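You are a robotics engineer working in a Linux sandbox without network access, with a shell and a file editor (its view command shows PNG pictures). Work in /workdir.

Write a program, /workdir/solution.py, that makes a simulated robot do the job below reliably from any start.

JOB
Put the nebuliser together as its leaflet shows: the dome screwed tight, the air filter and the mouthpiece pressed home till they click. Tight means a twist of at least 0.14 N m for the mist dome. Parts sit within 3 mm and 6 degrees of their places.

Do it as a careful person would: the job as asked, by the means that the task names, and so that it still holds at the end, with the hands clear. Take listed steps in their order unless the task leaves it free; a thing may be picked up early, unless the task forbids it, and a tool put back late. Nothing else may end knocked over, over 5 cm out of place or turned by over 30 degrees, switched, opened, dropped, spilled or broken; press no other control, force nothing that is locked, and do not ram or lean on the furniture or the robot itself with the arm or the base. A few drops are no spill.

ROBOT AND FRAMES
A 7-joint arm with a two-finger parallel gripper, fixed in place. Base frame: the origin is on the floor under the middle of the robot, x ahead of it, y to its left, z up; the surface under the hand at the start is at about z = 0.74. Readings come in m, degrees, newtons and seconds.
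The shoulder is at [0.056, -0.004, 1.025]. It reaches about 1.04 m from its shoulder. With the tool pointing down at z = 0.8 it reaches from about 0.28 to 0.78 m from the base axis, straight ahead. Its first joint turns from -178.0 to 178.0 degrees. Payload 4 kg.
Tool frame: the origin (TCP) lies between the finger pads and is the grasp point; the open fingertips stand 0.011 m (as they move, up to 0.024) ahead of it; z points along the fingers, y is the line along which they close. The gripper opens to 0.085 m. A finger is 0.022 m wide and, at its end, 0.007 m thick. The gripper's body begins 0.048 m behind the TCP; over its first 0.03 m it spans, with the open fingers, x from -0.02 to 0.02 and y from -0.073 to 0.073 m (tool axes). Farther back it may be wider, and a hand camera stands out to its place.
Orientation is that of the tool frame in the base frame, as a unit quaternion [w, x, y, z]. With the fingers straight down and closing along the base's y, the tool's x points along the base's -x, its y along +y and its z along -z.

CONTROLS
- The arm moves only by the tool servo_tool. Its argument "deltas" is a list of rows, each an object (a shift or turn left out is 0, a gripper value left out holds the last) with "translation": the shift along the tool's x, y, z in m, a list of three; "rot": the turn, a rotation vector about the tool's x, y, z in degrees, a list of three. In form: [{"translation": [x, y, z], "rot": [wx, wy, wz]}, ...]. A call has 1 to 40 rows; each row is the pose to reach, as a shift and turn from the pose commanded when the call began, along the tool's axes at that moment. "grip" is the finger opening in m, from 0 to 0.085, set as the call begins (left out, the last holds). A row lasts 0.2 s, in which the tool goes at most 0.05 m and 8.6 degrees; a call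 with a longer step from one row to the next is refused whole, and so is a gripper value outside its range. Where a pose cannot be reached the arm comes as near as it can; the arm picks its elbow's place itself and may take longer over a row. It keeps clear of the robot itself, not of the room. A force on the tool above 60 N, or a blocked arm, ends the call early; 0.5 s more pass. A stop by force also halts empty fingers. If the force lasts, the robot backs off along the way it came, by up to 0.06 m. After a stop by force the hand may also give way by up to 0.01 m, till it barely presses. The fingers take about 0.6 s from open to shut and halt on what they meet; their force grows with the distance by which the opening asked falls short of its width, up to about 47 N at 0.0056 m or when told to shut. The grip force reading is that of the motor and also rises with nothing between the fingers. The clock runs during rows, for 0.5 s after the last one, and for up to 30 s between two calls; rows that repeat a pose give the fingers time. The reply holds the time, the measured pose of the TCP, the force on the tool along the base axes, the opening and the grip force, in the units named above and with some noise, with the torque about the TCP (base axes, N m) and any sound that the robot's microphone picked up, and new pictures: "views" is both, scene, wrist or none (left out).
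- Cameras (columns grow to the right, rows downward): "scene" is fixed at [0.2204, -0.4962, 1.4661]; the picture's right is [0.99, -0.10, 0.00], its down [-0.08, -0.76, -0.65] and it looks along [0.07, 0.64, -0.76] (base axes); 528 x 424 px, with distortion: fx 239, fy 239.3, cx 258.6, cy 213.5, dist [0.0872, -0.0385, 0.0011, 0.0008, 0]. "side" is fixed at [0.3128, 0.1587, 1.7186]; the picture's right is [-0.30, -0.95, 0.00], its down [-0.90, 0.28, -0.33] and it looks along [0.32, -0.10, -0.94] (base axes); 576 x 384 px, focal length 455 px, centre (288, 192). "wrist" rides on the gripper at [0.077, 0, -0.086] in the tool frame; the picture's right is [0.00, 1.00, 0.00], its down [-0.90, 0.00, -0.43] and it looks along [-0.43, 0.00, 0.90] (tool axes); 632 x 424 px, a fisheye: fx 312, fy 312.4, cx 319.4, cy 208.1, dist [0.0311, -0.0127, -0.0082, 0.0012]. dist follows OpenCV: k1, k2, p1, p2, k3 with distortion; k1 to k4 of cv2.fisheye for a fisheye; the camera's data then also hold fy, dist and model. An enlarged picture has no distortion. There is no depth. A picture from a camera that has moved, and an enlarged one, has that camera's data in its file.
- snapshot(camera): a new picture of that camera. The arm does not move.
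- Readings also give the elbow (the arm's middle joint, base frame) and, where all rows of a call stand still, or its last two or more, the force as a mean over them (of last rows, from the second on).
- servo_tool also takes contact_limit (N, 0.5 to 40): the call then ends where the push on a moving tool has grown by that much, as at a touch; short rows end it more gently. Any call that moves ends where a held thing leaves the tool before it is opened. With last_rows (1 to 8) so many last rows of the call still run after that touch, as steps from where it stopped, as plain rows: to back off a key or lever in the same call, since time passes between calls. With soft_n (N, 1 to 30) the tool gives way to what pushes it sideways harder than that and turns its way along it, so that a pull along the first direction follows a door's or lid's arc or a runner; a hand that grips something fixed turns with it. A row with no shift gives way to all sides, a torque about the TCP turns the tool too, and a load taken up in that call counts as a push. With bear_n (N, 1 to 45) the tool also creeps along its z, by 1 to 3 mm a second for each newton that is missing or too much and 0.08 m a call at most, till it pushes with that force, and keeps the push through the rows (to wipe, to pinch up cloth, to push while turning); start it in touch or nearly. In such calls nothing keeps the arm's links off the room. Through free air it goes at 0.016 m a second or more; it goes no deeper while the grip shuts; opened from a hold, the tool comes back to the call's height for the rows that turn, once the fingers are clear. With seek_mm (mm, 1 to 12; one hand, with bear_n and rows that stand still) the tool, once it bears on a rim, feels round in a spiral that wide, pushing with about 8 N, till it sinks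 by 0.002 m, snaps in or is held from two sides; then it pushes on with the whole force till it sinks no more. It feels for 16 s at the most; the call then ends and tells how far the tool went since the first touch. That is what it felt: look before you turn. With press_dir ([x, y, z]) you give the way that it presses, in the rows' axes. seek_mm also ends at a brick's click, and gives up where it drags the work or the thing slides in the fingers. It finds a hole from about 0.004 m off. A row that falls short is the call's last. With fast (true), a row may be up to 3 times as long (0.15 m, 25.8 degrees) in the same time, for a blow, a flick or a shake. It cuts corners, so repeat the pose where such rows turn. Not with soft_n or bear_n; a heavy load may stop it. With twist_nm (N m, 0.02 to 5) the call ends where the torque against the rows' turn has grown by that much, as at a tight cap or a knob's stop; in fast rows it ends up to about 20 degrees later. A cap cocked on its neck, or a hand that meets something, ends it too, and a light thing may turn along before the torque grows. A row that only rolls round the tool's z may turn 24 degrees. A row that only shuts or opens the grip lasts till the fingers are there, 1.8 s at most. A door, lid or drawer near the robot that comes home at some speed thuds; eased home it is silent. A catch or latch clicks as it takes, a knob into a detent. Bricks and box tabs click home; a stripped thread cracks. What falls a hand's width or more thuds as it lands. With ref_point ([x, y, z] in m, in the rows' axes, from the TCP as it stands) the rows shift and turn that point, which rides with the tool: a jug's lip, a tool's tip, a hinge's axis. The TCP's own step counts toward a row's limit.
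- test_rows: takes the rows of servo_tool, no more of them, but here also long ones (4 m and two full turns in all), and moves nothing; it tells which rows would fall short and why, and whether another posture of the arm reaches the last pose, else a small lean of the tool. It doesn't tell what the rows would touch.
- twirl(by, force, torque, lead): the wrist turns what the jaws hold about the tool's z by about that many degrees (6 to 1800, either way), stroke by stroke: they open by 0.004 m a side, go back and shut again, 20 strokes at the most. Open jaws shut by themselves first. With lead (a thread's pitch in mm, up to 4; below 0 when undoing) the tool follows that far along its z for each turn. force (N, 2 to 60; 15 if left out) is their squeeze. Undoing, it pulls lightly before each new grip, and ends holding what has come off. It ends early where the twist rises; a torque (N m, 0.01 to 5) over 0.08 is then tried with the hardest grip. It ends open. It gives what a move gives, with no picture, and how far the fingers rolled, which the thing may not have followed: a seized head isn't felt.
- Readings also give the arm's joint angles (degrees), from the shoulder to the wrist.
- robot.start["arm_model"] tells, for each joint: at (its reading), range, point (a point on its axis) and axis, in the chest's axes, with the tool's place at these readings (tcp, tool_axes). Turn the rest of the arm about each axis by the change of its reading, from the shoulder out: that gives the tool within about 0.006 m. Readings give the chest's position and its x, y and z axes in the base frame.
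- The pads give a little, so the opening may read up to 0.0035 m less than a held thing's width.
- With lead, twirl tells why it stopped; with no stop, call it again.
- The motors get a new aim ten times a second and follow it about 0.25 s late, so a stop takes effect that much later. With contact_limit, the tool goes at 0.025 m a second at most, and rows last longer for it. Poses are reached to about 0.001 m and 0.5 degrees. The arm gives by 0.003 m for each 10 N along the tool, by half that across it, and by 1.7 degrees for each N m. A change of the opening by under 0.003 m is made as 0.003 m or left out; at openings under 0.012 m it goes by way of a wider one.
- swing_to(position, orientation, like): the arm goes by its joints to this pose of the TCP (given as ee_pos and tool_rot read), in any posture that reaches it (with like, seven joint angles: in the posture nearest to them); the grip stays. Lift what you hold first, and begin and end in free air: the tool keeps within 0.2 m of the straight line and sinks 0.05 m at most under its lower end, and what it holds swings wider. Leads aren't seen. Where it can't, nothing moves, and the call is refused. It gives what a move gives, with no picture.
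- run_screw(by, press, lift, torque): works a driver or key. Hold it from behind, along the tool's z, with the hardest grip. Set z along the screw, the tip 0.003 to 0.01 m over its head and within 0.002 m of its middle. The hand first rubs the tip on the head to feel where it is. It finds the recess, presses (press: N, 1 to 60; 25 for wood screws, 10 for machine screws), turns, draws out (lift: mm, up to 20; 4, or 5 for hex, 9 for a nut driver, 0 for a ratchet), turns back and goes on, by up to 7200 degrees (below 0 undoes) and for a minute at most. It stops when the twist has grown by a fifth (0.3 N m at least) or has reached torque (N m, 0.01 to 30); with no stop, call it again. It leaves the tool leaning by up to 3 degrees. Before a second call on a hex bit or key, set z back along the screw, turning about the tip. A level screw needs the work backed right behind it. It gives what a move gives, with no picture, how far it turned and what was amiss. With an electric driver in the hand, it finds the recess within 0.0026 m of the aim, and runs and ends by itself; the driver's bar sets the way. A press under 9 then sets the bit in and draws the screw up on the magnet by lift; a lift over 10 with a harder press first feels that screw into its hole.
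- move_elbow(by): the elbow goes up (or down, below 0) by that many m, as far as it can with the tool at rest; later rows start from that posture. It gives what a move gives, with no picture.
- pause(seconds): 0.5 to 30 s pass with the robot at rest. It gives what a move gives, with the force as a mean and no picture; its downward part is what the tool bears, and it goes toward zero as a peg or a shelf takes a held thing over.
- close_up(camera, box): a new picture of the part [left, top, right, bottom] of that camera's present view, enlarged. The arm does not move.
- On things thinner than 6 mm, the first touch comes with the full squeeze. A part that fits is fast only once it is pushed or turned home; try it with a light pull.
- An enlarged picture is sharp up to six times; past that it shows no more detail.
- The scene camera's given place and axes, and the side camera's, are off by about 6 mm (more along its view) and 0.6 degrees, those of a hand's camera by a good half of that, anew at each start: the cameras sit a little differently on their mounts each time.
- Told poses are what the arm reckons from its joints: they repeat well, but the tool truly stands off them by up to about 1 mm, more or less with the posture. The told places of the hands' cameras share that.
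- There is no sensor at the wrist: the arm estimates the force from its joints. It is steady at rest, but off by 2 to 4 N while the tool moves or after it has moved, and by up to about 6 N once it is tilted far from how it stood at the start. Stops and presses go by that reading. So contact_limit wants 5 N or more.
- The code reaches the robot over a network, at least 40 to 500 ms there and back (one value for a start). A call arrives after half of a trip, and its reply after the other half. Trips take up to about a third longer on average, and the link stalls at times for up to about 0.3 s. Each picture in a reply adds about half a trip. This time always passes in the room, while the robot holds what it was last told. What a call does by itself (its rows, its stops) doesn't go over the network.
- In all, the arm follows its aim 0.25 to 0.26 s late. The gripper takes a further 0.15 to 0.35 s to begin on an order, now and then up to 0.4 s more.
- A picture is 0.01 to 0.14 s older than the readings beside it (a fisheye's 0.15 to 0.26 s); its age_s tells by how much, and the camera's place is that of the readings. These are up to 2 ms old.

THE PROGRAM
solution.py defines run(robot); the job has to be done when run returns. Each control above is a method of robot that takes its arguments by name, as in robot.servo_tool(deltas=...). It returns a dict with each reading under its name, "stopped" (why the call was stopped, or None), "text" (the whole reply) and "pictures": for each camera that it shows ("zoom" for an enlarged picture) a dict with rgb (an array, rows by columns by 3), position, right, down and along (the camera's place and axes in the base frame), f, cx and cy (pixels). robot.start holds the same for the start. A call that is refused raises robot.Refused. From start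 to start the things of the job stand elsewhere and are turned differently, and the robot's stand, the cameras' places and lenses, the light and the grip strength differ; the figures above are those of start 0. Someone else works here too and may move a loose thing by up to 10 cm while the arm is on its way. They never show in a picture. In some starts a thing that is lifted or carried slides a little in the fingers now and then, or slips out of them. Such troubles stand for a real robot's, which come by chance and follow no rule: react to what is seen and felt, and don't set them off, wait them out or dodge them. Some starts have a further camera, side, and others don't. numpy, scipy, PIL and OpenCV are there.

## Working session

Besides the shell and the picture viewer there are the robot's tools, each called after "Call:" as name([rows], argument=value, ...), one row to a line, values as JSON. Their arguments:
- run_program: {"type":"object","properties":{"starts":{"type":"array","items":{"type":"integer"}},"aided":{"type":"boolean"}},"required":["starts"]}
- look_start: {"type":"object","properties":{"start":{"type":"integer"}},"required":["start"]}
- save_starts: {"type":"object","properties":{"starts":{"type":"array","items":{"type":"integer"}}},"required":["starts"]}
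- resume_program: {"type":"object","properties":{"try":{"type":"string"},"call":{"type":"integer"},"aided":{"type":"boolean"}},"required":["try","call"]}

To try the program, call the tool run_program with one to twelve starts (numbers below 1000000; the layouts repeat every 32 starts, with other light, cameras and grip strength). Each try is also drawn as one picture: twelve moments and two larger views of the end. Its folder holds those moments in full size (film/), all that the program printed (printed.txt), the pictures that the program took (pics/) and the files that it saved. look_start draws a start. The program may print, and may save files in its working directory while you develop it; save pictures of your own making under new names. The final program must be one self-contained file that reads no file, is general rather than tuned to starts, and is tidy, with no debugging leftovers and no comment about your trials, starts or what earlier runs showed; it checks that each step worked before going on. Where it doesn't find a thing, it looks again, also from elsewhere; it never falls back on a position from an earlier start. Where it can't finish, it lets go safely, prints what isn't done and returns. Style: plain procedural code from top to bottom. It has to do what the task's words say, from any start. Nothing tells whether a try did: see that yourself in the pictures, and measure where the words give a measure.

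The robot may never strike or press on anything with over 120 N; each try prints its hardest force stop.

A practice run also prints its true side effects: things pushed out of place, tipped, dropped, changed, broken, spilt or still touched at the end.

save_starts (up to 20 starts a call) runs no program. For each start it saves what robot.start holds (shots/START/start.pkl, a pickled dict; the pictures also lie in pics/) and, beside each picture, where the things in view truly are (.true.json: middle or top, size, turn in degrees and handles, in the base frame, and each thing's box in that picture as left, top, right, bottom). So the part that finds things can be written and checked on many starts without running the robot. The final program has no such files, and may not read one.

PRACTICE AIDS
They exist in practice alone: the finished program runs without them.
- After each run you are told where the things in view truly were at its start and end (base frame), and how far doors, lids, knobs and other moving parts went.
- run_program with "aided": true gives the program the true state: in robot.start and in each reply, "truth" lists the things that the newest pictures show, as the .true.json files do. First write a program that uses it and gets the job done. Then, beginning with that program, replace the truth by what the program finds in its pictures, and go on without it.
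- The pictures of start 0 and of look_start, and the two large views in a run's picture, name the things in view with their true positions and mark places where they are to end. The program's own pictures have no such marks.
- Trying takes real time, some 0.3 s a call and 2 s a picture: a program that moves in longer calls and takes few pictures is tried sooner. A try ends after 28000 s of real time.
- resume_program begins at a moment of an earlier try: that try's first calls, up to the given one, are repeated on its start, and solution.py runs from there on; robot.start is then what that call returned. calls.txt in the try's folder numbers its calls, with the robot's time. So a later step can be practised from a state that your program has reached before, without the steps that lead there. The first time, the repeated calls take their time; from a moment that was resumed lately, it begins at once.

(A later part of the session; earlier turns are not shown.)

```bash
cd /workdir && sed -n 1060,1621p solution.py
```

```text
    poses[name] = pose


def get_ready(robot):
    """Calibrate the hand camera on the fingers and find the leaflet, which stands in the way."""
    world.update(poses={}, fitted=[], held=None, mount=MOUNT, lens=robot.start["pictures"]["wrist"])
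    note(robot.start)
    swing_home(robot)
    follow(robot, [overhead(0.43, 0, 57)], grip=0.085)
    back_of_table = close_up(robot, [150, 0, 490, 340])
    follow(robot, [HOME, overhead(0.66, 0.15, 38, 1.06)])
    pads = [close_up(robot, [130, 220, 260, 390]), close_up(robot, [380, 220, 510, 390])]
    set_fingers(robot, 0.04)
    calibrate(pads + [close_up(robot, [220, 180, 420, 380])])
    set_fingers(robot, 0.085)
    set_pose("leaflet", search_leaflet(back_of_table)[1])


def survey(robot, stations):
    """Pictures of the whole table from above."""
    swing_home(robot)
    views = []
    for station in stations:
        follow(robot, [overhead(*station)])
        views.append(close_up(robot, [195, 0, 445, 250]))
    light = np.concatenate([view["light"][::8, ::8].reshape(-1, 3) for view in views])
    world["grey"] = np.median(light[light[:, 1] > np.median(light[:, 1])], 0)
    map_table(views)
    return views


def sightings(views, name):
    """The likeliest few places of a thing in survey views, as (score, pose), best first."""
    found = []
    for view in views:
        lens = camera(view)
        ray = lens[:3, :3] @ np.r_[(np.array(view["light"].shape[1::-1]) / 2 - view["centre"]) / view["f"], 1]
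        found += search([view], name, lens[:3, 3] + ray * (TABLE - lens[2, 3]) / ray[2], 0.2, TABLE)
        if name != "nebuliser" and "nebuliser" in world["poses"] and "surveyed" in world:
            found += search([view], name, world["poses"]["nebuliser"][:3, 3], 0.1, TABLE + 0.07)
    apart = []
    for rating, pose in best_first(found):
        if all(np.linalg.norm(middle_of(name, pose) - middle_of(name, other)) > 0.04 for _, other in apart):
            apart.append((rating, pose))
    return [(rating, pose) for rating, pose in apart[:3] if rating > 0.3]


def floor_under(name, pose):
    """The height of the table or of the nebuliser's top if the thing rests there, else None."""
    lowest = place(pose, SHAPES[name]["hull"])[:, 2].min()
    return next((floor for floor in (TABLE, TABLE + 0.07) if abs(lowest - floor) < 3 * MM), None)


def register(views):
    """Correct the nebuliser's pose from views of it. Gives those that show it where it
    should be, each shifted so that it agrees with the corrected pose."""
    thing, before = SHAPES["nebuliser"], world["poses"]["nebuliser"]
    fits = [(view, fit([view], thing, before, (3, 3, 1.5, 0.2, 0.2, 3), 5 * MM)) for view in views]
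    fits = [(view, seen) for view, seen in fits if agreement(view, thing, seen) > 0.3]
    if fits:
        mean = np.mean([seen for _, seen in fits], 0)
        heading = np.degrees(np.arctan2(mean[1, 0], mean[0, 0]))
        set_pose("nebuliser", shift((*mean[:2, 3], TABLE)) @ turn(Z * heading))
    return [dict(view, tool=world["poses"]["nebuliser"] @ inverse(seen) @ view["tool"]) for view, seen in fits]


def view_twice(robot, spot, radius):
    """Close-ups of a spot from two sides."""
    load = load_of(*world["held"][:2]) if world["held"] else np.zeros((0, 3))
    views = []
    map_heights()
    for _ in range(2):
        mend_posture(robot)
        for tool in viewpoints(spot, views):
            if in_reach(robot, route(world["tool"], tool, world["opening"], load)) and travel(robot, tool, load):
                views.append(look_at(robot, spot, radius))
                break
    return views


def inspect(robot, name, pose):
    """Look closely where a thing should be, and record its pose if it is there."""
    thing, spot = SHAPES[name], middle_of(name, pose)
    views = view_twice(robot, spot + Z * 0.03 * (name == "nebuliser"), thing["size"] + 0.03)
    if on_nebuliser(name, pose):
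        views = register(views)
    if not views:
        return False
    found = search(views, name, spot, 0.04, floor_under(name, pose) or TABLE)
    if name in PARTS:
        for guess in [pose, seat_of(name)] if on_nebuliser(name, pose) else [pose]:
            guess = fit(views, thing, guess, (5, 5, 5, 10, 10, 10), 4 * MM)
            found.append((score(views, name, guess) - 0.05, guess))
        if best_first(found)[0][0] < 0.7:
            map_heights(name)
            askew = search_askew(views, name, spot, world["heights"][26][cells(spot)])
            found += [(rating - 0.05, guess) for rating, guess in askew]
    rating, pose = best_first(found)[0]
    if rating > 0.52:
        set_pose(name, pose)
    return rating > 0.52


def find_all(robot, stations):
    """Survey the table for all loose things; doubtful sightings get a closer look."""
    views = survey(robot, stations)
    names = [name for name in SHAPES if name not in ["leaflet", *world["fitted"]]
             and not (world["held"] and name == world["held"][0])]
    doubtful = {}
    for name in names:
        found = sightings(views, name)
        if found and (found[0][0] >= 0.7 or name not in world["poses"]):
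            set_pose(name, found[0][1])
        if found and found[0][0] < 0.7:
            doubtful[name] = found
    world["surveyed"] = True
    for name, found in doubtful.items():
        any(inspect(robot, name, pose) for _, pose in found)


def locate(robot, name):
    """Look where a thing was last seen, then over the whole table, then so from elsewhere."""
    for stations in SURVEYS + [None]:
        if name in world["poses"] and inspect(robot, name, world["poses"][name]):
            return True
        if stations:
            find_all(robot, stations)
    return False


# ---------------------------------------------------------------- the job

# In the leaflet's order. For each part: where its foot comes on the nebuliser, how high
# above that foot the fingers must stay, how far short of its seat it may stop under a light
# push, and how much less than its width the fingers are told.
PARTS = {
    "air filter": {"seat": PORT + Z * 56 * MM, "rim": 14 * MM, "short": 6 * MM, "squeeze": 8 * MM},
    "medicine cup": {"seat": COLLAR + Z * 56 * MM, "rim": 28 * MM, "short": 3 * MM, "squeeze": 5 * MM},
    "mist baffle": {"seat": COLLAR + Z * 89 * MM, "rim": 9 * MM, "short": 3 * MM, "squeeze": 8 * MM},
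    "mist dome": {"seat": COLLAR + Z * 71 * MM, "rim": 10 * MM, "short": 9 * MM, "squeeze": 6 * MM},
    "mouthpiece": {"seat": COLLAR + Z * 136 * MM, "rim": 2.8 * MM, "short": 9.5 * MM, "squeeze": 8 * MM},
}
CLICKING = ("air filter", "mouthpiece")
LOOSE = ("medicine cup", "mist baffle")
HARD_SQUEEZE = 13 * MM


def seat_of(name):
    return world["poses"]["nebuliser"] @ shift(PARTS[name]["seat"])


def off_seat(name):
    """How far a part is from its seat: sideways, upward, and in degrees."""
    offset = inverse(seat_of(name)) @ world["poses"][name]
    twist = angle(offset[:3, 2], Z) if SHAPES[name]["round"] else np.linalg.norm(turn_of(offset))
    moved = middle_of(name, offset) - SHAPES[name]["middle"]
    return np.linalg.norm(moved[:2]), moved[2], twist


def aims_for(name):
    """Where to bring a part: its seat, else upright on the table, else some other way up there."""
    seat = seat_of(name)
    poses = np.array([seat @ turn(Z * heading) for heading in range(0, 360, 15 if SHAPES[name]["round"] else 360)])
    yield {"poses": poses, "costs": np.zeros(len(poses)), "holds": HOLDS[name][:1 if name in CLICKING else None],
           "floor": seat[2, 3] + PARTS[name]["rim"], "steepest": 23, "home": True}
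    yield from table_aims(name)


def table_aims(name):
    for up in SHAPES[name]["rests"]:
        aim = table_aim(name, up)
        if len(aim["poses"]):
            yield aim


def plan_ahead(name):
    """Mark the places on the table from which a part would get no further, till its best move leads on."""
    map_heights(name)
    for _ in range(8):
        aims = list(aims_for(name))
        for rank, aim in enumerate(aims):
            options = moves(name, world["poses"][name], aim)
            if options:
                break
        if not options or rank == 0 or any(moves(name, options[0][4], aim) for aim in aims[:min(rank, 2)]):
            return
        world["dead ends"].append(options[0][4])


def choose_move(robot, name, aims):
    """The best grasp that serves the first aim that can be served, as (grasp, width, gap).
    Grasps like those that missed before come late."""
    mend_posture(robot)
    map_heights(name)
    for aim in aims:
        options, tried = moves(name, world["poses"][name], aim), []
        options.sort(key=lambda option: option[0] + 3 * sum(np.abs(option[1] @ option[2] - miss).max() < 0.2
                                                            for miss in world["misses"]))
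        for _, pose, grasp, width, end in options:
            tool, back = pose @ grasp, way_back(name, grasp, width)
            if any(np.abs(tool - a).max() + np.abs(end @ grasp - b).max() < 0.4 for a, b in tried):
                continue
            tried.append((tool, end @ grasp))
            gap = GAPS[min(tightness(tool[None], width, back)[0], 1)]
            path = [*route(world["tool"], tool @ shift(-Z * back), width + 2 * gap),
                    *route(tool, end @ grasp, width, load_of(name, grasp))]
            if in_reach(robot, path):
                world["poses"][name] = pose
                return grasp, width, gap
            if len(tried) > 10:
                break
    return None


def reach_for(robot, name, grasp, width, gap):
    """Bring the open fingers round a part, after a last look at it from just before them."""
    thing, pose = SHAPES[name], world["poses"][name]
    back = shift(-Z * way_back(name, grasp, width))
    map_heights()
    set_fingers(robot, width + 2 * gap)
    if not travel(robot, pose @ grasp @ back):
        return False
    view = look_at(robot, middle_of(name, pose), thing["size"] + 0.01)
    lean = 1e-4 if abs(pose[2, 2]) > 0.9999 else 1.5
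    pose = fit([view], thing, pose, (2, 2, 1, lean, lean, 2), floor=floor_under(name, pose))
    if agreement(view, thing, pose) < 0.4:
        return False
    world["poses"][name] = pose
    follow(robot, [pose @ grasp @ back])
    for _ in range(2):
        creep(robot, pose @ grasp, 8)
        if distance_to(pose @ grasp) < 2 * MM:
            return True
    follow(robot, [pose @ grasp @ back])
    return False


def let_go(robot, name, grasp, width, gap):
    set_fingers(robot, width + 2 * gap)
    world["held"] = None
    world["poses"][name] = world["tool"] @ inverse(grasp)
    away = world["tool"] @ shift(-Z * way_back(name, grasp, width))
    follow(robot, [away], 0.015)


def holding(width):
    return not world["slipped"] and width - 6 * MM < world["opening"] < width + 3 * MM


def comes_free(robot, width):
    """Pull lightly on what the fingers hold; if it does not come, ease off again."""
    start = world["tool"]
    if follow(robot, [shift(Z * 16 * MM) @ start], 2 * MM, contact_limit=8) and holding(width):
        follow(robot, [start], 2 * MM)
        return False
    return True


def pick_up(robot, name, grasp, width, gap):
    """Gives "held", "missed", or "fast" for a part that does not come with a light pull."""
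    world["misses"].append(world["poses"][name] @ grasp)
    if not reach_for(robot, name, grasp, width, gap):
        return "missed"
    set_fingers(robot, width - PARTS[name]["squeeze"])
    outcome = "missed" if not holding(width) else "held" if comes_free(robot, width) else "fast"
    if outcome == "held":
        world.update(held=(name, grasp, width, gap, world["poses"].pop(name)), misses=[])
    else:
        let_go(robot, name, grasp, width, gap)
    return outcome


def see_in_hand(view, name, grasp, width):
    """The grasp as the picture shows it, as (score, grasp). The part may have slid, tipped and
    rolled between the pads; most likely it slid straight down."""
    thing, tool, soft = SHAPES[name], view["tool"], softened(view, 1.5)
    frame = next(hold[0] for hold in HOLDS[name] if hold[3] * MM == width)
    slides = grid(span(-20, 20, 0.7), [0], span(-14, 26, 0.7)) @ tool[:3, :3].T
    pad = shift(Z * (fingertips(view["opening"]) - 12 * MM))
    down = -tool[:3, :3] @ (tool[2, :3] * (1, 0, 1))
    sunk = [(0, 0.04, shift(down * depth * MM) @ tool @ inverse(grasp)) for depth in range(2, 31, 2)]
    tipped = []
    for spin in [0] if thing["round"] else range(-20, 21, 4):
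        rolled = inverse(grasp) @ frame @ turn(Z * spin) @ inverse(frame)
        sunk.append((0, 0.005 * abs(spin), tool @ rolled))
        for lean in range(-12, 13, 3) if spin else range(-90, 91, 3):
            pose = tool @ pad @ turn(Y * lean) @ inverse(pad) @ rolled
            doubt = 0.06 + 0.003 * np.linalg.norm(slides, axis=1) + 0.007 * abs(lean) + 0.005 * abs(spin)
            doubt = np.minimum(doubt, 0.22)
            votes = votes_for(soft, thing, pose, slides * MM) - doubt
            best = votes.argmax()
            tipped.append((votes[best], doubt[best], shift(slides[best] * MM) @ pose))
    found = []
    for _, doubt, pose in sunk + best_first(tipped)[:10]:
        slack = (2, 0.3, 2, 0.7, 1.5, 0.7 if thing["round"] else 2) if doubt < 0.22 else (2, 1, 2, 3, 3, 3)
        pose = fit([view], thing, pose, slack, 1.5 * MM, axes=tool[:3, :3])
        found.append((agreement(view, thing, pose) - doubt, pose))
    rating, pose = best_first(found)[0]
    return rating, inverse(pose) @ tool


def choose_end(robot, name, grasp, width, aims):
    """For the part as it is held, the best pose at the first aim that can be served."""
    for aim in aims:
        tool = aim["poses"][0] @ grasp
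        if (all(hold[3] * MM != width for hold in aim["holds"]) or tilt_of(tool) > aim["steepest"] + 6
                or place(tool, fingers(width, 0))[:, 2].min() < aim["floor"] - MM):
            continue
        for _, _, end, gap in placings(name, aim, [(0, grasp)], width)[:8]:
            if in_reach(robot, route(world["tool"], end @ grasp, width, load_of(name, grasp))):
                return end, gap, aim["home"]
    return None


def press(robot, limit, lowest):
    """Push straight down, harder step by step, till the part clicks, the push reaches limit or the
    tool sinks to this height. Each step makes up for the arm giving sideways and tipping. Then ease off."""
    start = asked = world["tool"]
    rest = np.array(note(robot.pause(seconds=0.5))["mean force"])
    force = np.zeros(3)
    for _ in range(25):
        if world["fast"] or world["slipped"] or force[2] > limit or world["tool"][2, 3] < lowest:
            break
        aim = shift((world["tool"] - start)[:3, 3] + np.r_[0.3 * force[:2], -3] * MM) @ start
        asked = asked @ inverse(world["tool"]) @ aim
        rows = rows_to(between(world["tool"], aim, 2 * MM) + [aim] * 2)
        force = note(robot.servo_tool(deltas=rows))["ft_force"] - rest
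    follow(robot, [world["tool"] @ inverse(asked) @ world["tool"]], 5 * MM)


def lower(robot, tool):
    """Lower the held part till it touches down. Gives how far that is above this pose of the tool."""
    follow(robot, [shift(Z * (world["tool"] - tool)[2, 3]) @ tool])
    short = np.inf
    while short > 2 * MM and not world["slipped"]:
        creep(robot, shift(-Z * 6 * MM) @ tool, 6, 24 * MM)
        before, short = short, (world["tool"] - tool)[2, 3]
        if short > before - MM:
            break
    return short


def feel_for_opening(robot):
    """Feel round on a rim till the held part sinks in."""
    note(robot.servo_tool(deltas=[{}] * 3, bear_n=10, seek_mm=4, press_dir=(-world["tool"][2, :3]).tolist()))


def set_in(robot, name, tool, width):
    """Set the held part into its seat; the air filter is pressed home at once. True if it went in."""
    def on_rim():
        return holding(width) and PARTS[name]["short"] < (world["tool"] - tool)[2, 3] < 0.02

    lower(robot, tool)
    if name in CLICKING and on_rim():
        press(robot, 14, tool[2, 3] + PARTS[name]["short"] - MM)
    if on_rim():
        feel_for_opening(robot)
    if (world["tool"] - tool)[2, 3] > PARTS[name]["short"] or not holding(width):
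        return False
    if name == "air filter":
        set_fingers(robot, width - HARD_SQUEEZE)
        press(robot, 48, tool[2, 3] - 4 * MM)
    return True


def put_down(robot):
    """Lower what is held till it touches something, and let go."""
    name, grasp, width, gap, _ = world["held"]
    height = place(world["tool"], np.r_[load_of(name, grasp), fingers(width, 0)])[:, 2].min() - TABLE
    lower(robot, shift(-Z * height) @ world["tool"])
    let_go(robot, name, grasp, width, gap)


def note_fall(name, grasp):
    """Expect a part that left the fingers on whatever lies under them."""
    print(f"The {name} slipped out of the fingers; looking for it.")
    spot = middle_of(name, world["tool"] @ inverse(grasp))
    floor = world["heights"][2][cells(spot)]
    world["poses"][name] = resting(SHAPES[name], Z, 0, spot, floor if floor < spot[2] else TABLE)
    world["held"] = None


def seat_in_view(view, name, grasp, end):
    """The end pose on the nebuliser as this view shows it, or None if the nebuliser has moved."""
    end = inverse(world["poses"]["nebuliser"]) @ end
    world["poses"][name] = view["tool"] @ inverse(grasp)
    registered = register([view])
    del world["poses"][name]
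    if not registered:
        return None
    return view["tool"] @ inverse(registered[0]["tool"]) @ world["poses"]["nebuliser"] @ end


def deliver(robot, aims_of):
    """Carry the held part to the first aim that can be served, put it there and let go."""
    name, grasp, width, gap, origin = world["held"]
    for attempt in range(8):
        if not holding(width):
            break
        mend_posture(robot)
        map_heights()
        choice = choose_end(robot, name, grasp, width, aims_of(name) if attempt < 4 else table_aims(name))
        end, gap, home = choice or (origin, gap, False)
        load = load_of(name, grasp)
        if not travel(robot, raised([end @ grasp], width, load)[0], load) or not holding(width):
            continue
        spot = (middle_of(name, end) + middle_of(name, world["tool"] @ inverse(grasp))) / 2
        view = look_at(robot, spot, 0.09 if home else 0.06)
        rating, seen = see_in_hand(view, name, grasp, width)
        if home and rating < 0.48:
            aims_of = table_aims
            continue
        if rating < 0.3:
            break
        slid = np.linalg.norm(turn_of(inverse(grasp) @ seen)) > 5 or np.abs(seen - grasp)[:3, 3].max() > 5 * MM
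        grasp = seen
        world["held"] = (name, grasp, width, gap, origin)
        if slid:
            print(f"The {name} slid in the fingers; aiming anew.")
            continue
        if home:
            end = seat_in_view(view, name, grasp, end)
            if end is None:
                aims_of = aims_of if locate(robot, "nebuliser") else table_aims
                continue
            done = set_in(robot, name, end @ grasp, width)
        else:
            done = lower(robot, end @ grasp) < 10 * MM and holding(width)
            world["plain"][cells(middle_of(name, end))] &= done
        if done:
            let_go(robot, name, grasp, width, gap)
            return
        if holding(width):
            follow(robot, [shift(Z * 0.03) @ world["tool"]], 0.01)
    if holding(width):
        put_down(robot)
    else:
        note_fall(name, grasp)
        set_fingers(robot, width + 2 * GAPS[1])


def roll(robot):
    """Turn the tool clockwise by a degree and give the twist that the wrist reads."""
    return note(robot.servo_tool(deltas=[{"rot": [0, 0, 1]}] * 3))["moment"][2]


def screw_dome(robot):
    """Screw the dome down from where it rests on the collar. True once it is tight, which
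    shows in the twist at the wrist, or in the heavy nebuliser turning along."""
    name, width = "mist dome", 58.6 * MM
    before = world["poses"]["nebuliser"]
    world["poses"][name] = seat_of(name) @ shift(Z * off_seat(name)[1])
    spins = np.array([shift(Z * 0.04) @ turn(Z * spin) @ DOWN for spin in range(0, 360, 15)])
    grasp = spins[awkwardness(world["poses"][name] @ spins).argmin()]
    if not reach_for(robot, name, grasp, width, 6 * MM):
        return False
    note(robot.twirl(by=1000, force=15, torque=0.2, lead=3))
    idle = max([roll(robot) for _ in range(4)])
    set_fingers(robot, width - 8 * MM)
    twists = []
    while len(twists) < 13 and sum(twist > 0.4 for twist in twists[-2:]) < 2:
        twists.append(roll(robot) - idle)
    let_go(robot, name, inverse(seat_of(name)) @ world["tool"], width, 6 * MM)
    turned = locate(robot, "nebuliser") and turn_of(inverse(before) @ world["poses"]["nebuliser"])[2] < -3
    world["poses"][name] = seat_of(name)
    return min(twists[-2:]) > 0.4 or turned


def press_mouthpiece(robot):
    """Take the mouthpiece where it sits loose on the dome, turn it true and press it home. Held by its
    neck it cannot roll, and the fingertips bear on the shoulder of its socket."""
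    name, seat = "mouthpiece", seat_of("mouthpiece")
    move = choose_move(robot, name, [dict(next(aims_for(name)), holds=[NECK])])
    if move and reach_for(robot, name, *move):
        grasp, width, _ = move
        set_fingers(robot, width - HARD_SQUEEZE)
        if off_seat(name)[1] > 3 * MM:
            follow(robot, [shift((world["poses"][name] - seat)[:3, 3]) @ seat @ grasp])
        world["fast"] = False
        press(robot, 48, (seat @ grasp)[2, 3] - 8 * MM)
        let_go(robot, name, *move)


def make_room(robot, name):
    """Move the nearest other loose part to a bare place. True if one was taken."""
    def apart(other):
        return np.linalg.norm(middle_of(other, world["poses"][other]) - middle_of(name, world["poses"][name]))

    for other in sorted(set(PARTS) & set(world["poses"]) - {name, *world["fitted"]}, key=apart):
        move = apart(other) < 0.15 and locate(robot, other) and choose_move(robot, other, table_aims(other))
        if move and pick_up(robot, other, *move) == "held":
            deliver(robot, table_aims)
            return True
    return False


def move_part(robot, name):
    """Take a part to its seat, or to the table where one grasp will not do. False if no grasp suits."""
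    plan_ahead(name)
    move = choose_move(robot, name, aims_for(name))
    if move is None:
        if not make_room(robot, name):
            find_all(robot, SURVEYS[1])
        return False
    start = world["poses"][name]
    outcome = pick_up(robot, name, *move)
    world["fast"] = outcome == "fast" and name in CLICKING
    if outcome == "held":
        deliver(robot, aims_for)
        if alike(name, start, world["poses"][name]):
            world["dead ends"].append(start)
    elif outcome == "missed":
        find_all(robot, SURVEYS[0])
    return True


def fit_part(robot, name):
    """Work on a part till it is seen in its seat and, unless it lies loose there, is known to be fast."""
    world.update({"fast": False, "misses": [], "dead ends": []})
    presses = blocked = 0
    for _ in range(30):
        if blocked > 4 or not locate(robot, name):
            return False
        aside, above, twist = off_seat(name)
        if aside < 3 * MM and abs(above) < 3 * MM and twist < 6 and (world["fast"] or name in LOOSE):
            return True
        entered = aside < 5 * MM and abs(above) < 14 * MM
        if name == "mouthpiece" and entered and twist < 20 and presses < 2:
            presses += 1
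            press_mouthpiece(robot)
        elif name == "mist dome" and entered and twist < 6 and above < 10 * MM:
            world["fast"] = screw_dome(robot)
        else:
            presses = 0
            blocked += not move_part(robot, name)
    return False


def assemble(robot):
    get_ready(robot)
    find_all(robot, SURVEYS[0])
    if locate(robot, "nebuliser"):
        for name in PARTS:
            if name in ("mist dome", "mouthpiece"):
                survey(robot, SURVEYS[0])
            if not fit_part(robot, name):
                break
            world["fitted"].append(name)
    swing_home(robot)


def run(robot):
    try:
        assemble(robot)
    except robot.Refused as refusal:
        print("The robot refused a move:", refusal)
        if world["held"]:
            put_down(robot)
        else:
            set_fingers(robot, world["opening"] + 2 * GAPS[1])
    missing = [name for name in PARTS if name not in world["fitted"]]
    print("Not done: " + ", ".join(missing) if missing else "The nebuliser is assembled.")
```

```bash
cd /workdir && cp solution.py tmp/final_053.py; ls runs/053_start106; grep -n -i -E "twirl" runs/053_start1*/calls.txt | cut -c1-420 | head -30
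```

```text
calls.txt
film
film.png
pics
printed.txt
solution.py
runs/053_start106/calls.txt:289:289 624.2 s twirl
runs/053_start107/calls.txt:312:312 662.0 s twirl
runs/053_start108/calls.txt:269:269 549.6 s twirl
runs/053_start109/calls.txt:261:261 513.6 s twirl
runs/053_start110/calls.txt:267:267 525.0 s twirl
runs/053_start111/calls.txt:319:319 651.0 s twirl
runs/053_start112/calls.txt:263:263 579.3 s twirl
runs/053_start113/calls.txt:293:293 611.8 s twirl
runs/053_start114/calls.txt:389:389 803.1 s twirl
runs/053_start115/calls.txt:272:272 629.1 s twirl
runs/053_start116/calls.txt:291:291 618.5 s twirl
runs/053_start117/calls.txt:267:267 551.6 s twirl
```

Call:
run_program(starts=[118,119,120,121,122,123,124,125,126,127,128,129])

```text
start 118: the program ran to its end; ended at 926 s after 443 calls; force stops 0; side effects: none; picture: runs/054_start118/film.png
truly, at the start (base frame, m): nebuliser middle [0.603, 0.095, 0.781], turned 118.0 degrees; medicine cup middle [0.558, 0.328, 0.76], turned -34.0 degrees; mist baffle middle [0.678, 0.353, 0.754], turned -3.0 degrees; air filter middle [0.571, 0.248, 0.754], turned 148.0 degrees; mist dome middle [0.566, -0.249, 0.769], turned 4.0 degrees; mouthpiece middle [0.64, -0.089, 0.755], turned -68.0 degrees; drying peg middle [0.664, -0.149, 0.752], turned -93.0 degrees
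truly, at the end (base frame, m): nebuliser middle [0.603, 0.095, 0.781], turned 117.0 degrees; medicine cup middle [0.617, 0.057, 0.816], turned -54.0 degrees; mist baffle middle [0.616, 0.058, 0.843], turned -51.0 degrees; air filter middle [0.553, 0.134, 0.81], turned 94.0 degrees; mist dome middle [0.617, 0.057, 0.852], turned -68.0 degrees; mouthpiece middle [0.623, 0.06, 0.907], turned 117.0 degrees; drying peg middle [0.665, -0.149, 0.752], turned -93.0 degrees
The mouthpiece slipped out of the fingers; looking for it.
The nebuliser is assembled.

start 119: the program ran to its end; ended at 4024 s after 1788 calls; force stops 0; side effects: none; picture: runs/054_start119/film.png
truly, at the start (base frame, m): nebuliser middle [0.583, 0.03, 0.781], turned 177.0 degrees; medicine cup middle [0.633, 0.177, 0.76], turned 158.0 degrees; mist baffle middle [0.693, 0.332, 0.754], turned -92.0 degrees; air filter middle [0.512, 0.138, 0.754], turned -117.0 degrees; mist dome middle [0.608, -0.244, 0.769], turned 116.0 degrees; mouthpiece middle [0.656, -0.162, 0.752], turned 162.0 degrees
truly, at the end (base frame, m): nebuliser middle [0.533, 0.033, 0.781], turned 177.0 degrees; medicine cup middle [0.573, 0.026, 0.816], turned 155.0 degrees; mist baffle middle [0.572, 0.026, 0.843], turned -95.0 degrees; air filter middle [0.474, 0.01, 0.81], turned -58.0 degrees; mist dome middle [0.573, 0.026, 0.852], turned 129.0 degrees; mouthpiece middle [0.573, 0.033, 0.907], turned 177.0 degrees; drying peg middle [0.515, -0.18, 0.752], turned -90.0 degrees
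The air filter slipped out of the fingers; looking for it.
The air filter slid in the fingers; aiming anew.
The air filter slipped out of the fingers; looking for it.
The air filter slipped out of the fingers; looking for it.
The mouthpiece slipped out of the fingers; looking for it.
The mouthpiece slipped out of the fingers; looking for it.
The mouthpiece slid in the fingers; aiming anew.
The mouthpiece slipped out of the fingers; looking for it.
The mouthpiece slipped out of the fingers; looking for it.
The nebuliser is assembled.

start 120: the program ran to its end; ended at 939 s after 481 calls; force stops 0; side effects: none; picture: runs/054_start120/film.png
truly, at the start (base frame, m): nebuliser middle [0.688, -0.071, 0.781], turned -92.0 degrees; medicine cup middle [0.742, 0.147, 0.76], turned 79.0 degrees; mist baffle middle [0.666, 0.193, 0.754], turned 90.0 degrees; air filter middle [0.684, 0.353, 0.754], turned 77.0 degrees; mist dome middle [0.542, -0.275, 0.769], turned -83.0 degrees; mouthpiece middle [0.545, 0.144, 0.752], turned 166.0 degrees; yellow lead middle [0.592, 0.517, 0.743]; blue lead middle [0.697, 0.424, 0.743]; yellow plug middle [0.698, 0.491, 0.746], turned -90.0 degrees
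truly, at the end (base frame, m): nebuliser middle [0.689, -0.071, 0.781], turned -93.0 degrees; medicine cup middle [0.697, -0.032, 0.816], turned 31.0 degrees; mist baffle middle [0.696, -0.032, 0.843], turned 110.0 degrees; air filter middle [0.712, -0.13, 0.81], turned 28.0 degrees; mist dome middle [0.697, -0.031, 0.852], turned -141.0 degrees; mouthpiece middle [0.69, -0.031, 0.907], turned -93.0 degrees; drying peg middle [0.565, -0.18, 0.752], turned -90.0 degrees
The mist baffle slipped out of the fingers; looking for it.
The nebuliser is assembled.

start 121: the program ran to its end; ended at 1001 s after 515 calls; force stops 0; side effects: none; picture: runs/054_start121/film.png
truly, at the start (base frame, m): nebuliser middle [0.573, -0.08, 0.781], turned 89.0 degrees; medicine cup middle [0.771, 0.053, 0.76], turned 83.0 degrees; mist baffle middle [0.566, 0.222, 0.754], turned -168.0 degrees; air filter middle [0.667, 0.126, 0.754], turned -56.0 degrees; mist dome middle [0.765, -0.032, 0.769], turned -15.0 degrees; mouthpiece middle [0.607, 0.108, 0.752], turned 22.0 degrees; drying peg middle [0.565, -0.23, 0.752], turned -90.0 degrees
truly, at the end (base frame, m): nebuliser middle [0.573, -0.08, 0.781], turned 89.0 degrees; medicine cup middle [0.568, -0.12, 0.816], turned 45.0 degrees; mist baffle middle [0.568, -0.119, 0.843], turned 144.0 degrees; air filter middle [0.548, -0.021, 0.81], turned -42.0 degrees; mist dome middle [0.568, -0.12, 0.852], turned -155.0 degrees; mouthpiece middle [0.575, -0.12, 0.907], turned 89.0 degrees; drying peg middle [0.565, -0.23, 0.752], turned -90.0 degrees
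The mist dome slipped out of the fingers; looking for it.
The mist dome slid in the fingers; aiming anew.
The nebuliser is assembled.

start 122: the program ran to its end; ended at 991 s after 457 calls; force stops 0; side effects: none; picture: runs/054_start122/film.png
truly, at the start (base frame, m): nebuliser middle [0.529, 0.026, 0.781], turned 150.0 degrees; medicine cup middle [0.559, 0.264, 0.76], turned 37.0 degrees; mist baffle middle [0.434, 0.219, 0.754], turned 88.0 degrees; air filter middle [0.524, 0.175, 0.754], turned 72.0 degrees; mist dome middle [0.654, -0.229, 0.769], turned 167.0 degrees; mouthpiece middle [0.638, -0.115, 0.752], turned 13.0 degrees; drying peg middle [0.465, -0.23, 0.752], turned -90.0 degrees; nebuliser leaflet middle [0.847, -0.043, 0.873], turned -92.0 degrees
truly, at the end (base frame, m): nebuliser middle [0.53, 0.026, 0.781], turned 149.0 degrees; medicine cup middle [0.562, 0.0, 0.816], turned 6.0 degrees; mist baffle middle [0.561, 0.0, 0.843], turned 56.0 degrees; air filter middle [0.467, 0.034, 0.81], turned 41.0 degrees; mist dome middle [0.562, 0.001, 0.852], turned 104.0 degrees; mouthpiece middle [0.565, 0.007, 0.907], turned 149.0 degrees; drying peg middle [0.465, -0.23, 0.752], turned -90.0 degrees
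The nebuliser is assembled.

start 123: the program ran to its end; ended at 988 s after 449 calls; force stops 0; side effects: none; picture: runs/054_start123/film.png
truly, at the start (base frame, m): nebuliser middle [0.563, -0.064, 0.781], turned -100.0 degrees; medicine cup middle [0.678, 0.158, 0.76], turned 60.0 degrees; mist baffle middle [0.602, 0.209, 0.754], turned 6.0 degrees; air filter middle [0.644, 0.083, 0.754], turned 82.0 degrees; mist dome middle [0.641, -0.35, 0.769], turned -121.0 degrees; mouthpiece middle [0.686, -0.061, 0.752], turned -137.0 degrees; drying peg middle [0.515, -0.28, 0.752], turned -90.0 degrees
truly, at the end (base frame, m): nebuliser middle [0.556, -0.058, 0.781], turned -101.0 degrees; medicine cup middle [0.569, -0.019, 0.816], turned 63.0 degrees; mist baffle middle [0.569, -0.02, 0.843], turned 10.0 degrees; air filter middle [0.571, -0.119, 0.81], turned -4.0 degrees; mist dome middle [0.569, -0.019, 0.852], turned -160.0 degrees; mouthpiece middle [0.562, -0.018, 0.907], turned -100.0 degrees; drying peg middle [0.515, -0.28, 0.752], turned -90.0 degrees
The nebuliser is assembled.

start 124: the program ran to its end; ended at 909 s after 471 calls; force stops 0; side effects: none; picture: runs/054_start124/film.png
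truly, at the start (base frame, m): nebuliser middle [0.682, 0.065, 0.781], turned -108.0 degrees; medicine cup middle [0.526, -0.031, 0.76], turned -111.0 degrees; mist baffle middle [0.627, 0.241, 0.754], turned -149.0 degrees; air filter middle [0.6, 0.388, 0.754], turned -151.0 degrees; mist dome middle [0.623, -0.129, 0.769], turned -50.0 degrees; mouthpiece middle [0.588, -0.259, 0.757], turned 1.0 degrees
truly, at the end (base frame, m): nebuliser middle [0.681, 0.066, 0.781], turned -110.0 degrees; medicine cup middle [0.7, 0.101, 0.816], turned -130.0 degrees; mist baffle middle [0.7, 0.101, 0.843], turned -139.0 degrees; air filter middle [0.686, 0.002, 0.81], turned 174.0 degrees; mist dome middle [0.699, 0.102, 0.852], turned -94.0 degrees; mouthpiece middle [0.693, 0.104, 0.907], turned -109.0 degrees
The nebuliser is assembled.

start 125: the program ran to its end; ended at 976 s after 504 calls; force stops 0; side effects: none; picture: runs/054_start125/film.png
truly, at the start (base frame, m): nebuliser middle [0.67, -0.035, 0.781], turned -87.0 degrees; medicine cup middle [0.748, 0.163, 0.76], turned 62.0 degrees; mist baffle middle [0.648, 0.144, 0.754], turned -14.0 degrees; air filter middle [0.585, 0.243, 0.754], turned -160.0 degrees; mist dome middle [0.633, -0.224, 0.769], turned -104.0 degrees; mouthpiece middle [0.555, -0.069, 0.752], turned -53.0 degrees; drying peg middle [0.565, -0.33, 0.752], turned -90.0 degrees
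truly, at the end (base frame, m): nebuliser middle [0.67, -0.034, 0.781], turned -88.0 degrees; medicine cup middle [0.674, 0.006, 0.816], turned 18.0 degrees; mist baffle middle [0.673, 0.006, 0.843], turned 4.0 degrees; air filter middle [0.698, -0.092, 0.81], turned -165.0 degrees; mist dome middle [0.674, 0.006, 0.852], turned 76.0 degrees; mouthpiece middle [0.667, 0.005, 0.907], turned -88.0 degrees
The mouthpiece slid in the fingers; aiming anew.
The mouthpiece slid in the fingers; aiming anew.
The nebuliser is assembled.

start 126: the program ran to its end; ended at 1350 s after 660 calls; force stops 0; side effects: none; picture: runs/054_start126/film.png
truly, at the start (base frame, m): nebuliser middle [0.545, -0.158, 0.781], turned -62.0 degrees; medicine cup middle [0.431, 0.032, 0.76], turned -21.0 degrees; mist baffle middle [0.652, 0.185, 0.754], turned -98.0 degrees; air filter middle [0.498, 0.069, 0.754], turned -52.0 degrees; mist dome middle [0.619, -0.352, 0.769], turned 106.0 degrees; mouthpiece middle [0.422, -0.275, 0.752], turned -70.0 degrees; drying peg middle [0.465, -0.33, 0.752], turned -90.0 degrees
truly, at the end (base frame, m): nebuliser middle [0.545, -0.157, 0.781], turned -64.0 degrees; medicine cup middle [0.532, -0.12, 0.816], turned -66.0 degrees; mist baffle middle [0.533, -0.12, 0.843], turned -163.0 degrees; air filter middle [0.594, -0.197, 0.81], turned -101.0 degrees; mist dome middle [0.532, -0.119, 0.852], turned -105.0 degrees; mouthpiece middle [0.526, -0.122, 0.907], turned -64.0 degrees
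The mist baffle slipped out of the fingers; looking for it.
The mist dome slipped out of the fingers; looking for it.
The nebuliser is assembled.

start 127: the program ran to its end; ended at 980 s after 463 calls; force stops 0; side effects: none; picture: runs/054_start127/film.png
truly, at the start (base frame, m): nebuliser middle [0.553, -0.091, 0.781], turned 13.0 degrees; medicine cup middle [0.549, 0.122, 0.76], turned 22.0 degrees; mist baffle middle [0.687, 0.162, 0.754], turned 163.0 degrees; air filter middle [0.615, 0.181, 0.754], turned 149.0 degrees; mist dome middle [0.713, -0.066, 0.769], turned 83.0 degrees; mouthpiece middle [0.679, -0.186, 0.752], turned -175.0 degrees; yellow lead middle [0.542, 0.417, 0.743]; blue lead middle [0.647, 0.324, 0.743]; yellow plug middle [0.648, 0.391, 0.746], turned -90.0 degrees; yellow plug middle [0.648, 0.443, 0.746], turned -90.0 degrees
truly, at the end (base frame, m): nebuliser middle [0.552, -0.091, 0.781], turned 13.0 degrees; medicine cup middle [0.512, -0.095, 0.816], turned 34.0 degrees; mist baffle middle [0.512, -0.095, 0.843], turned -178.0 degrees; air filter middle [0.603, -0.053, 0.81], turned 83.0 degrees; mist dome middle [0.512, -0.094, 0.852], turned 116.0 degrees; mouthpiece middle [0.513, -0.101, 0.907], turned 13.0 degrees; drying peg middle [0.515, -0.28, 0.752], turned -90.0 degrees
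The mist dome slid in the fingers; aiming anew.
The nebuliser is assembled.

start 128: the program ran to its end; ended at 862 s after 443 calls; force stops 0; side effects: none; picture: runs/054_start128/film.png
truly, at the start (base frame, m): nebuliser middle [0.716, -0.053, 0.781], turned 94.0 degrees; medicine cup middle [0.678, 0.336, 0.76], turned 165.0 degrees; mist baffle middle [0.766, 0.23, 0.754], turned -80.0 degrees; air filter middle [0.6, 0.28, 0.754], turned -18.0 degrees; mist dome middle [0.542, 0.062, 0.769], turned 134.0 degrees; mouthpiece middle [0.623, -0.236, 0.752], turned 157.0 degrees; drying peg middle [0.565, -0.18, 0.752], turned -90.0 degrees
truly, at the end (base frame, m): nebuliser middle [0.717, -0.053, 0.781], turned 91.0 degrees; medicine cup middle [0.713, -0.093, 0.816], turned 121.0 degrees; mist baffle middle [0.713, -0.093, 0.843], turned -124.0 degrees; air filter middle [0.69, 0.004, 0.81], turned -17.0 degrees; mist dome middle [0.713, -0.093, 0.852], turned 121.0 degrees; mouthpiece middle [0.719, -0.093, 0.906], turned 91.0 degrees; drying peg middle [0.565, -0.18, 0.752], turned -90.0 degrees
The nebuliser is assembled.

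start 129: the program ran to its end; ended at 1068 s after 498 calls; force stops 0; side effects: none; picture: runs/054_start129/film.png
truly, at the start (base frame, m): nebuliser middle [0.645, -0.11, 0.781], turned -90.0 degrees; medicine cup middle [0.727, 0.157, 0.76], turned -65.0 degrees; mist baffle middle [0.564, 0.33, 0.754], turned -63.0 degrees; air filter middle [0.531, -0.048, 0.754], turned -124.0 degrees; mist dome middle [0.698, -0.276, 0.769], turned 121.0 degrees; mouthpiece middle [0.731, -0.135, 0.752], turned 146.0 degrees; drying peg middle [0.565, -0.28, 0.752], turned -90.0 degrees
truly, at the end (base frame, m): nebuliser middle [0.644, -0.109, 0.781], turned -90.0 degrees; medicine cup middle [0.65, -0.069, 0.816], turned -105.0 degrees; mist baffle middle [0.651, -0.069, 0.843], turned -108.0 degrees; air filter middle [0.67, -0.167, 0.81], turned -169.0 degrees; mist dome middle [0.65, -0.069, 0.852], turned 128.0 degrees; mouthpiece middle [0.643, -0.069, 0.907], turned -91.0 degrees
The nebuliser is assembled.
```

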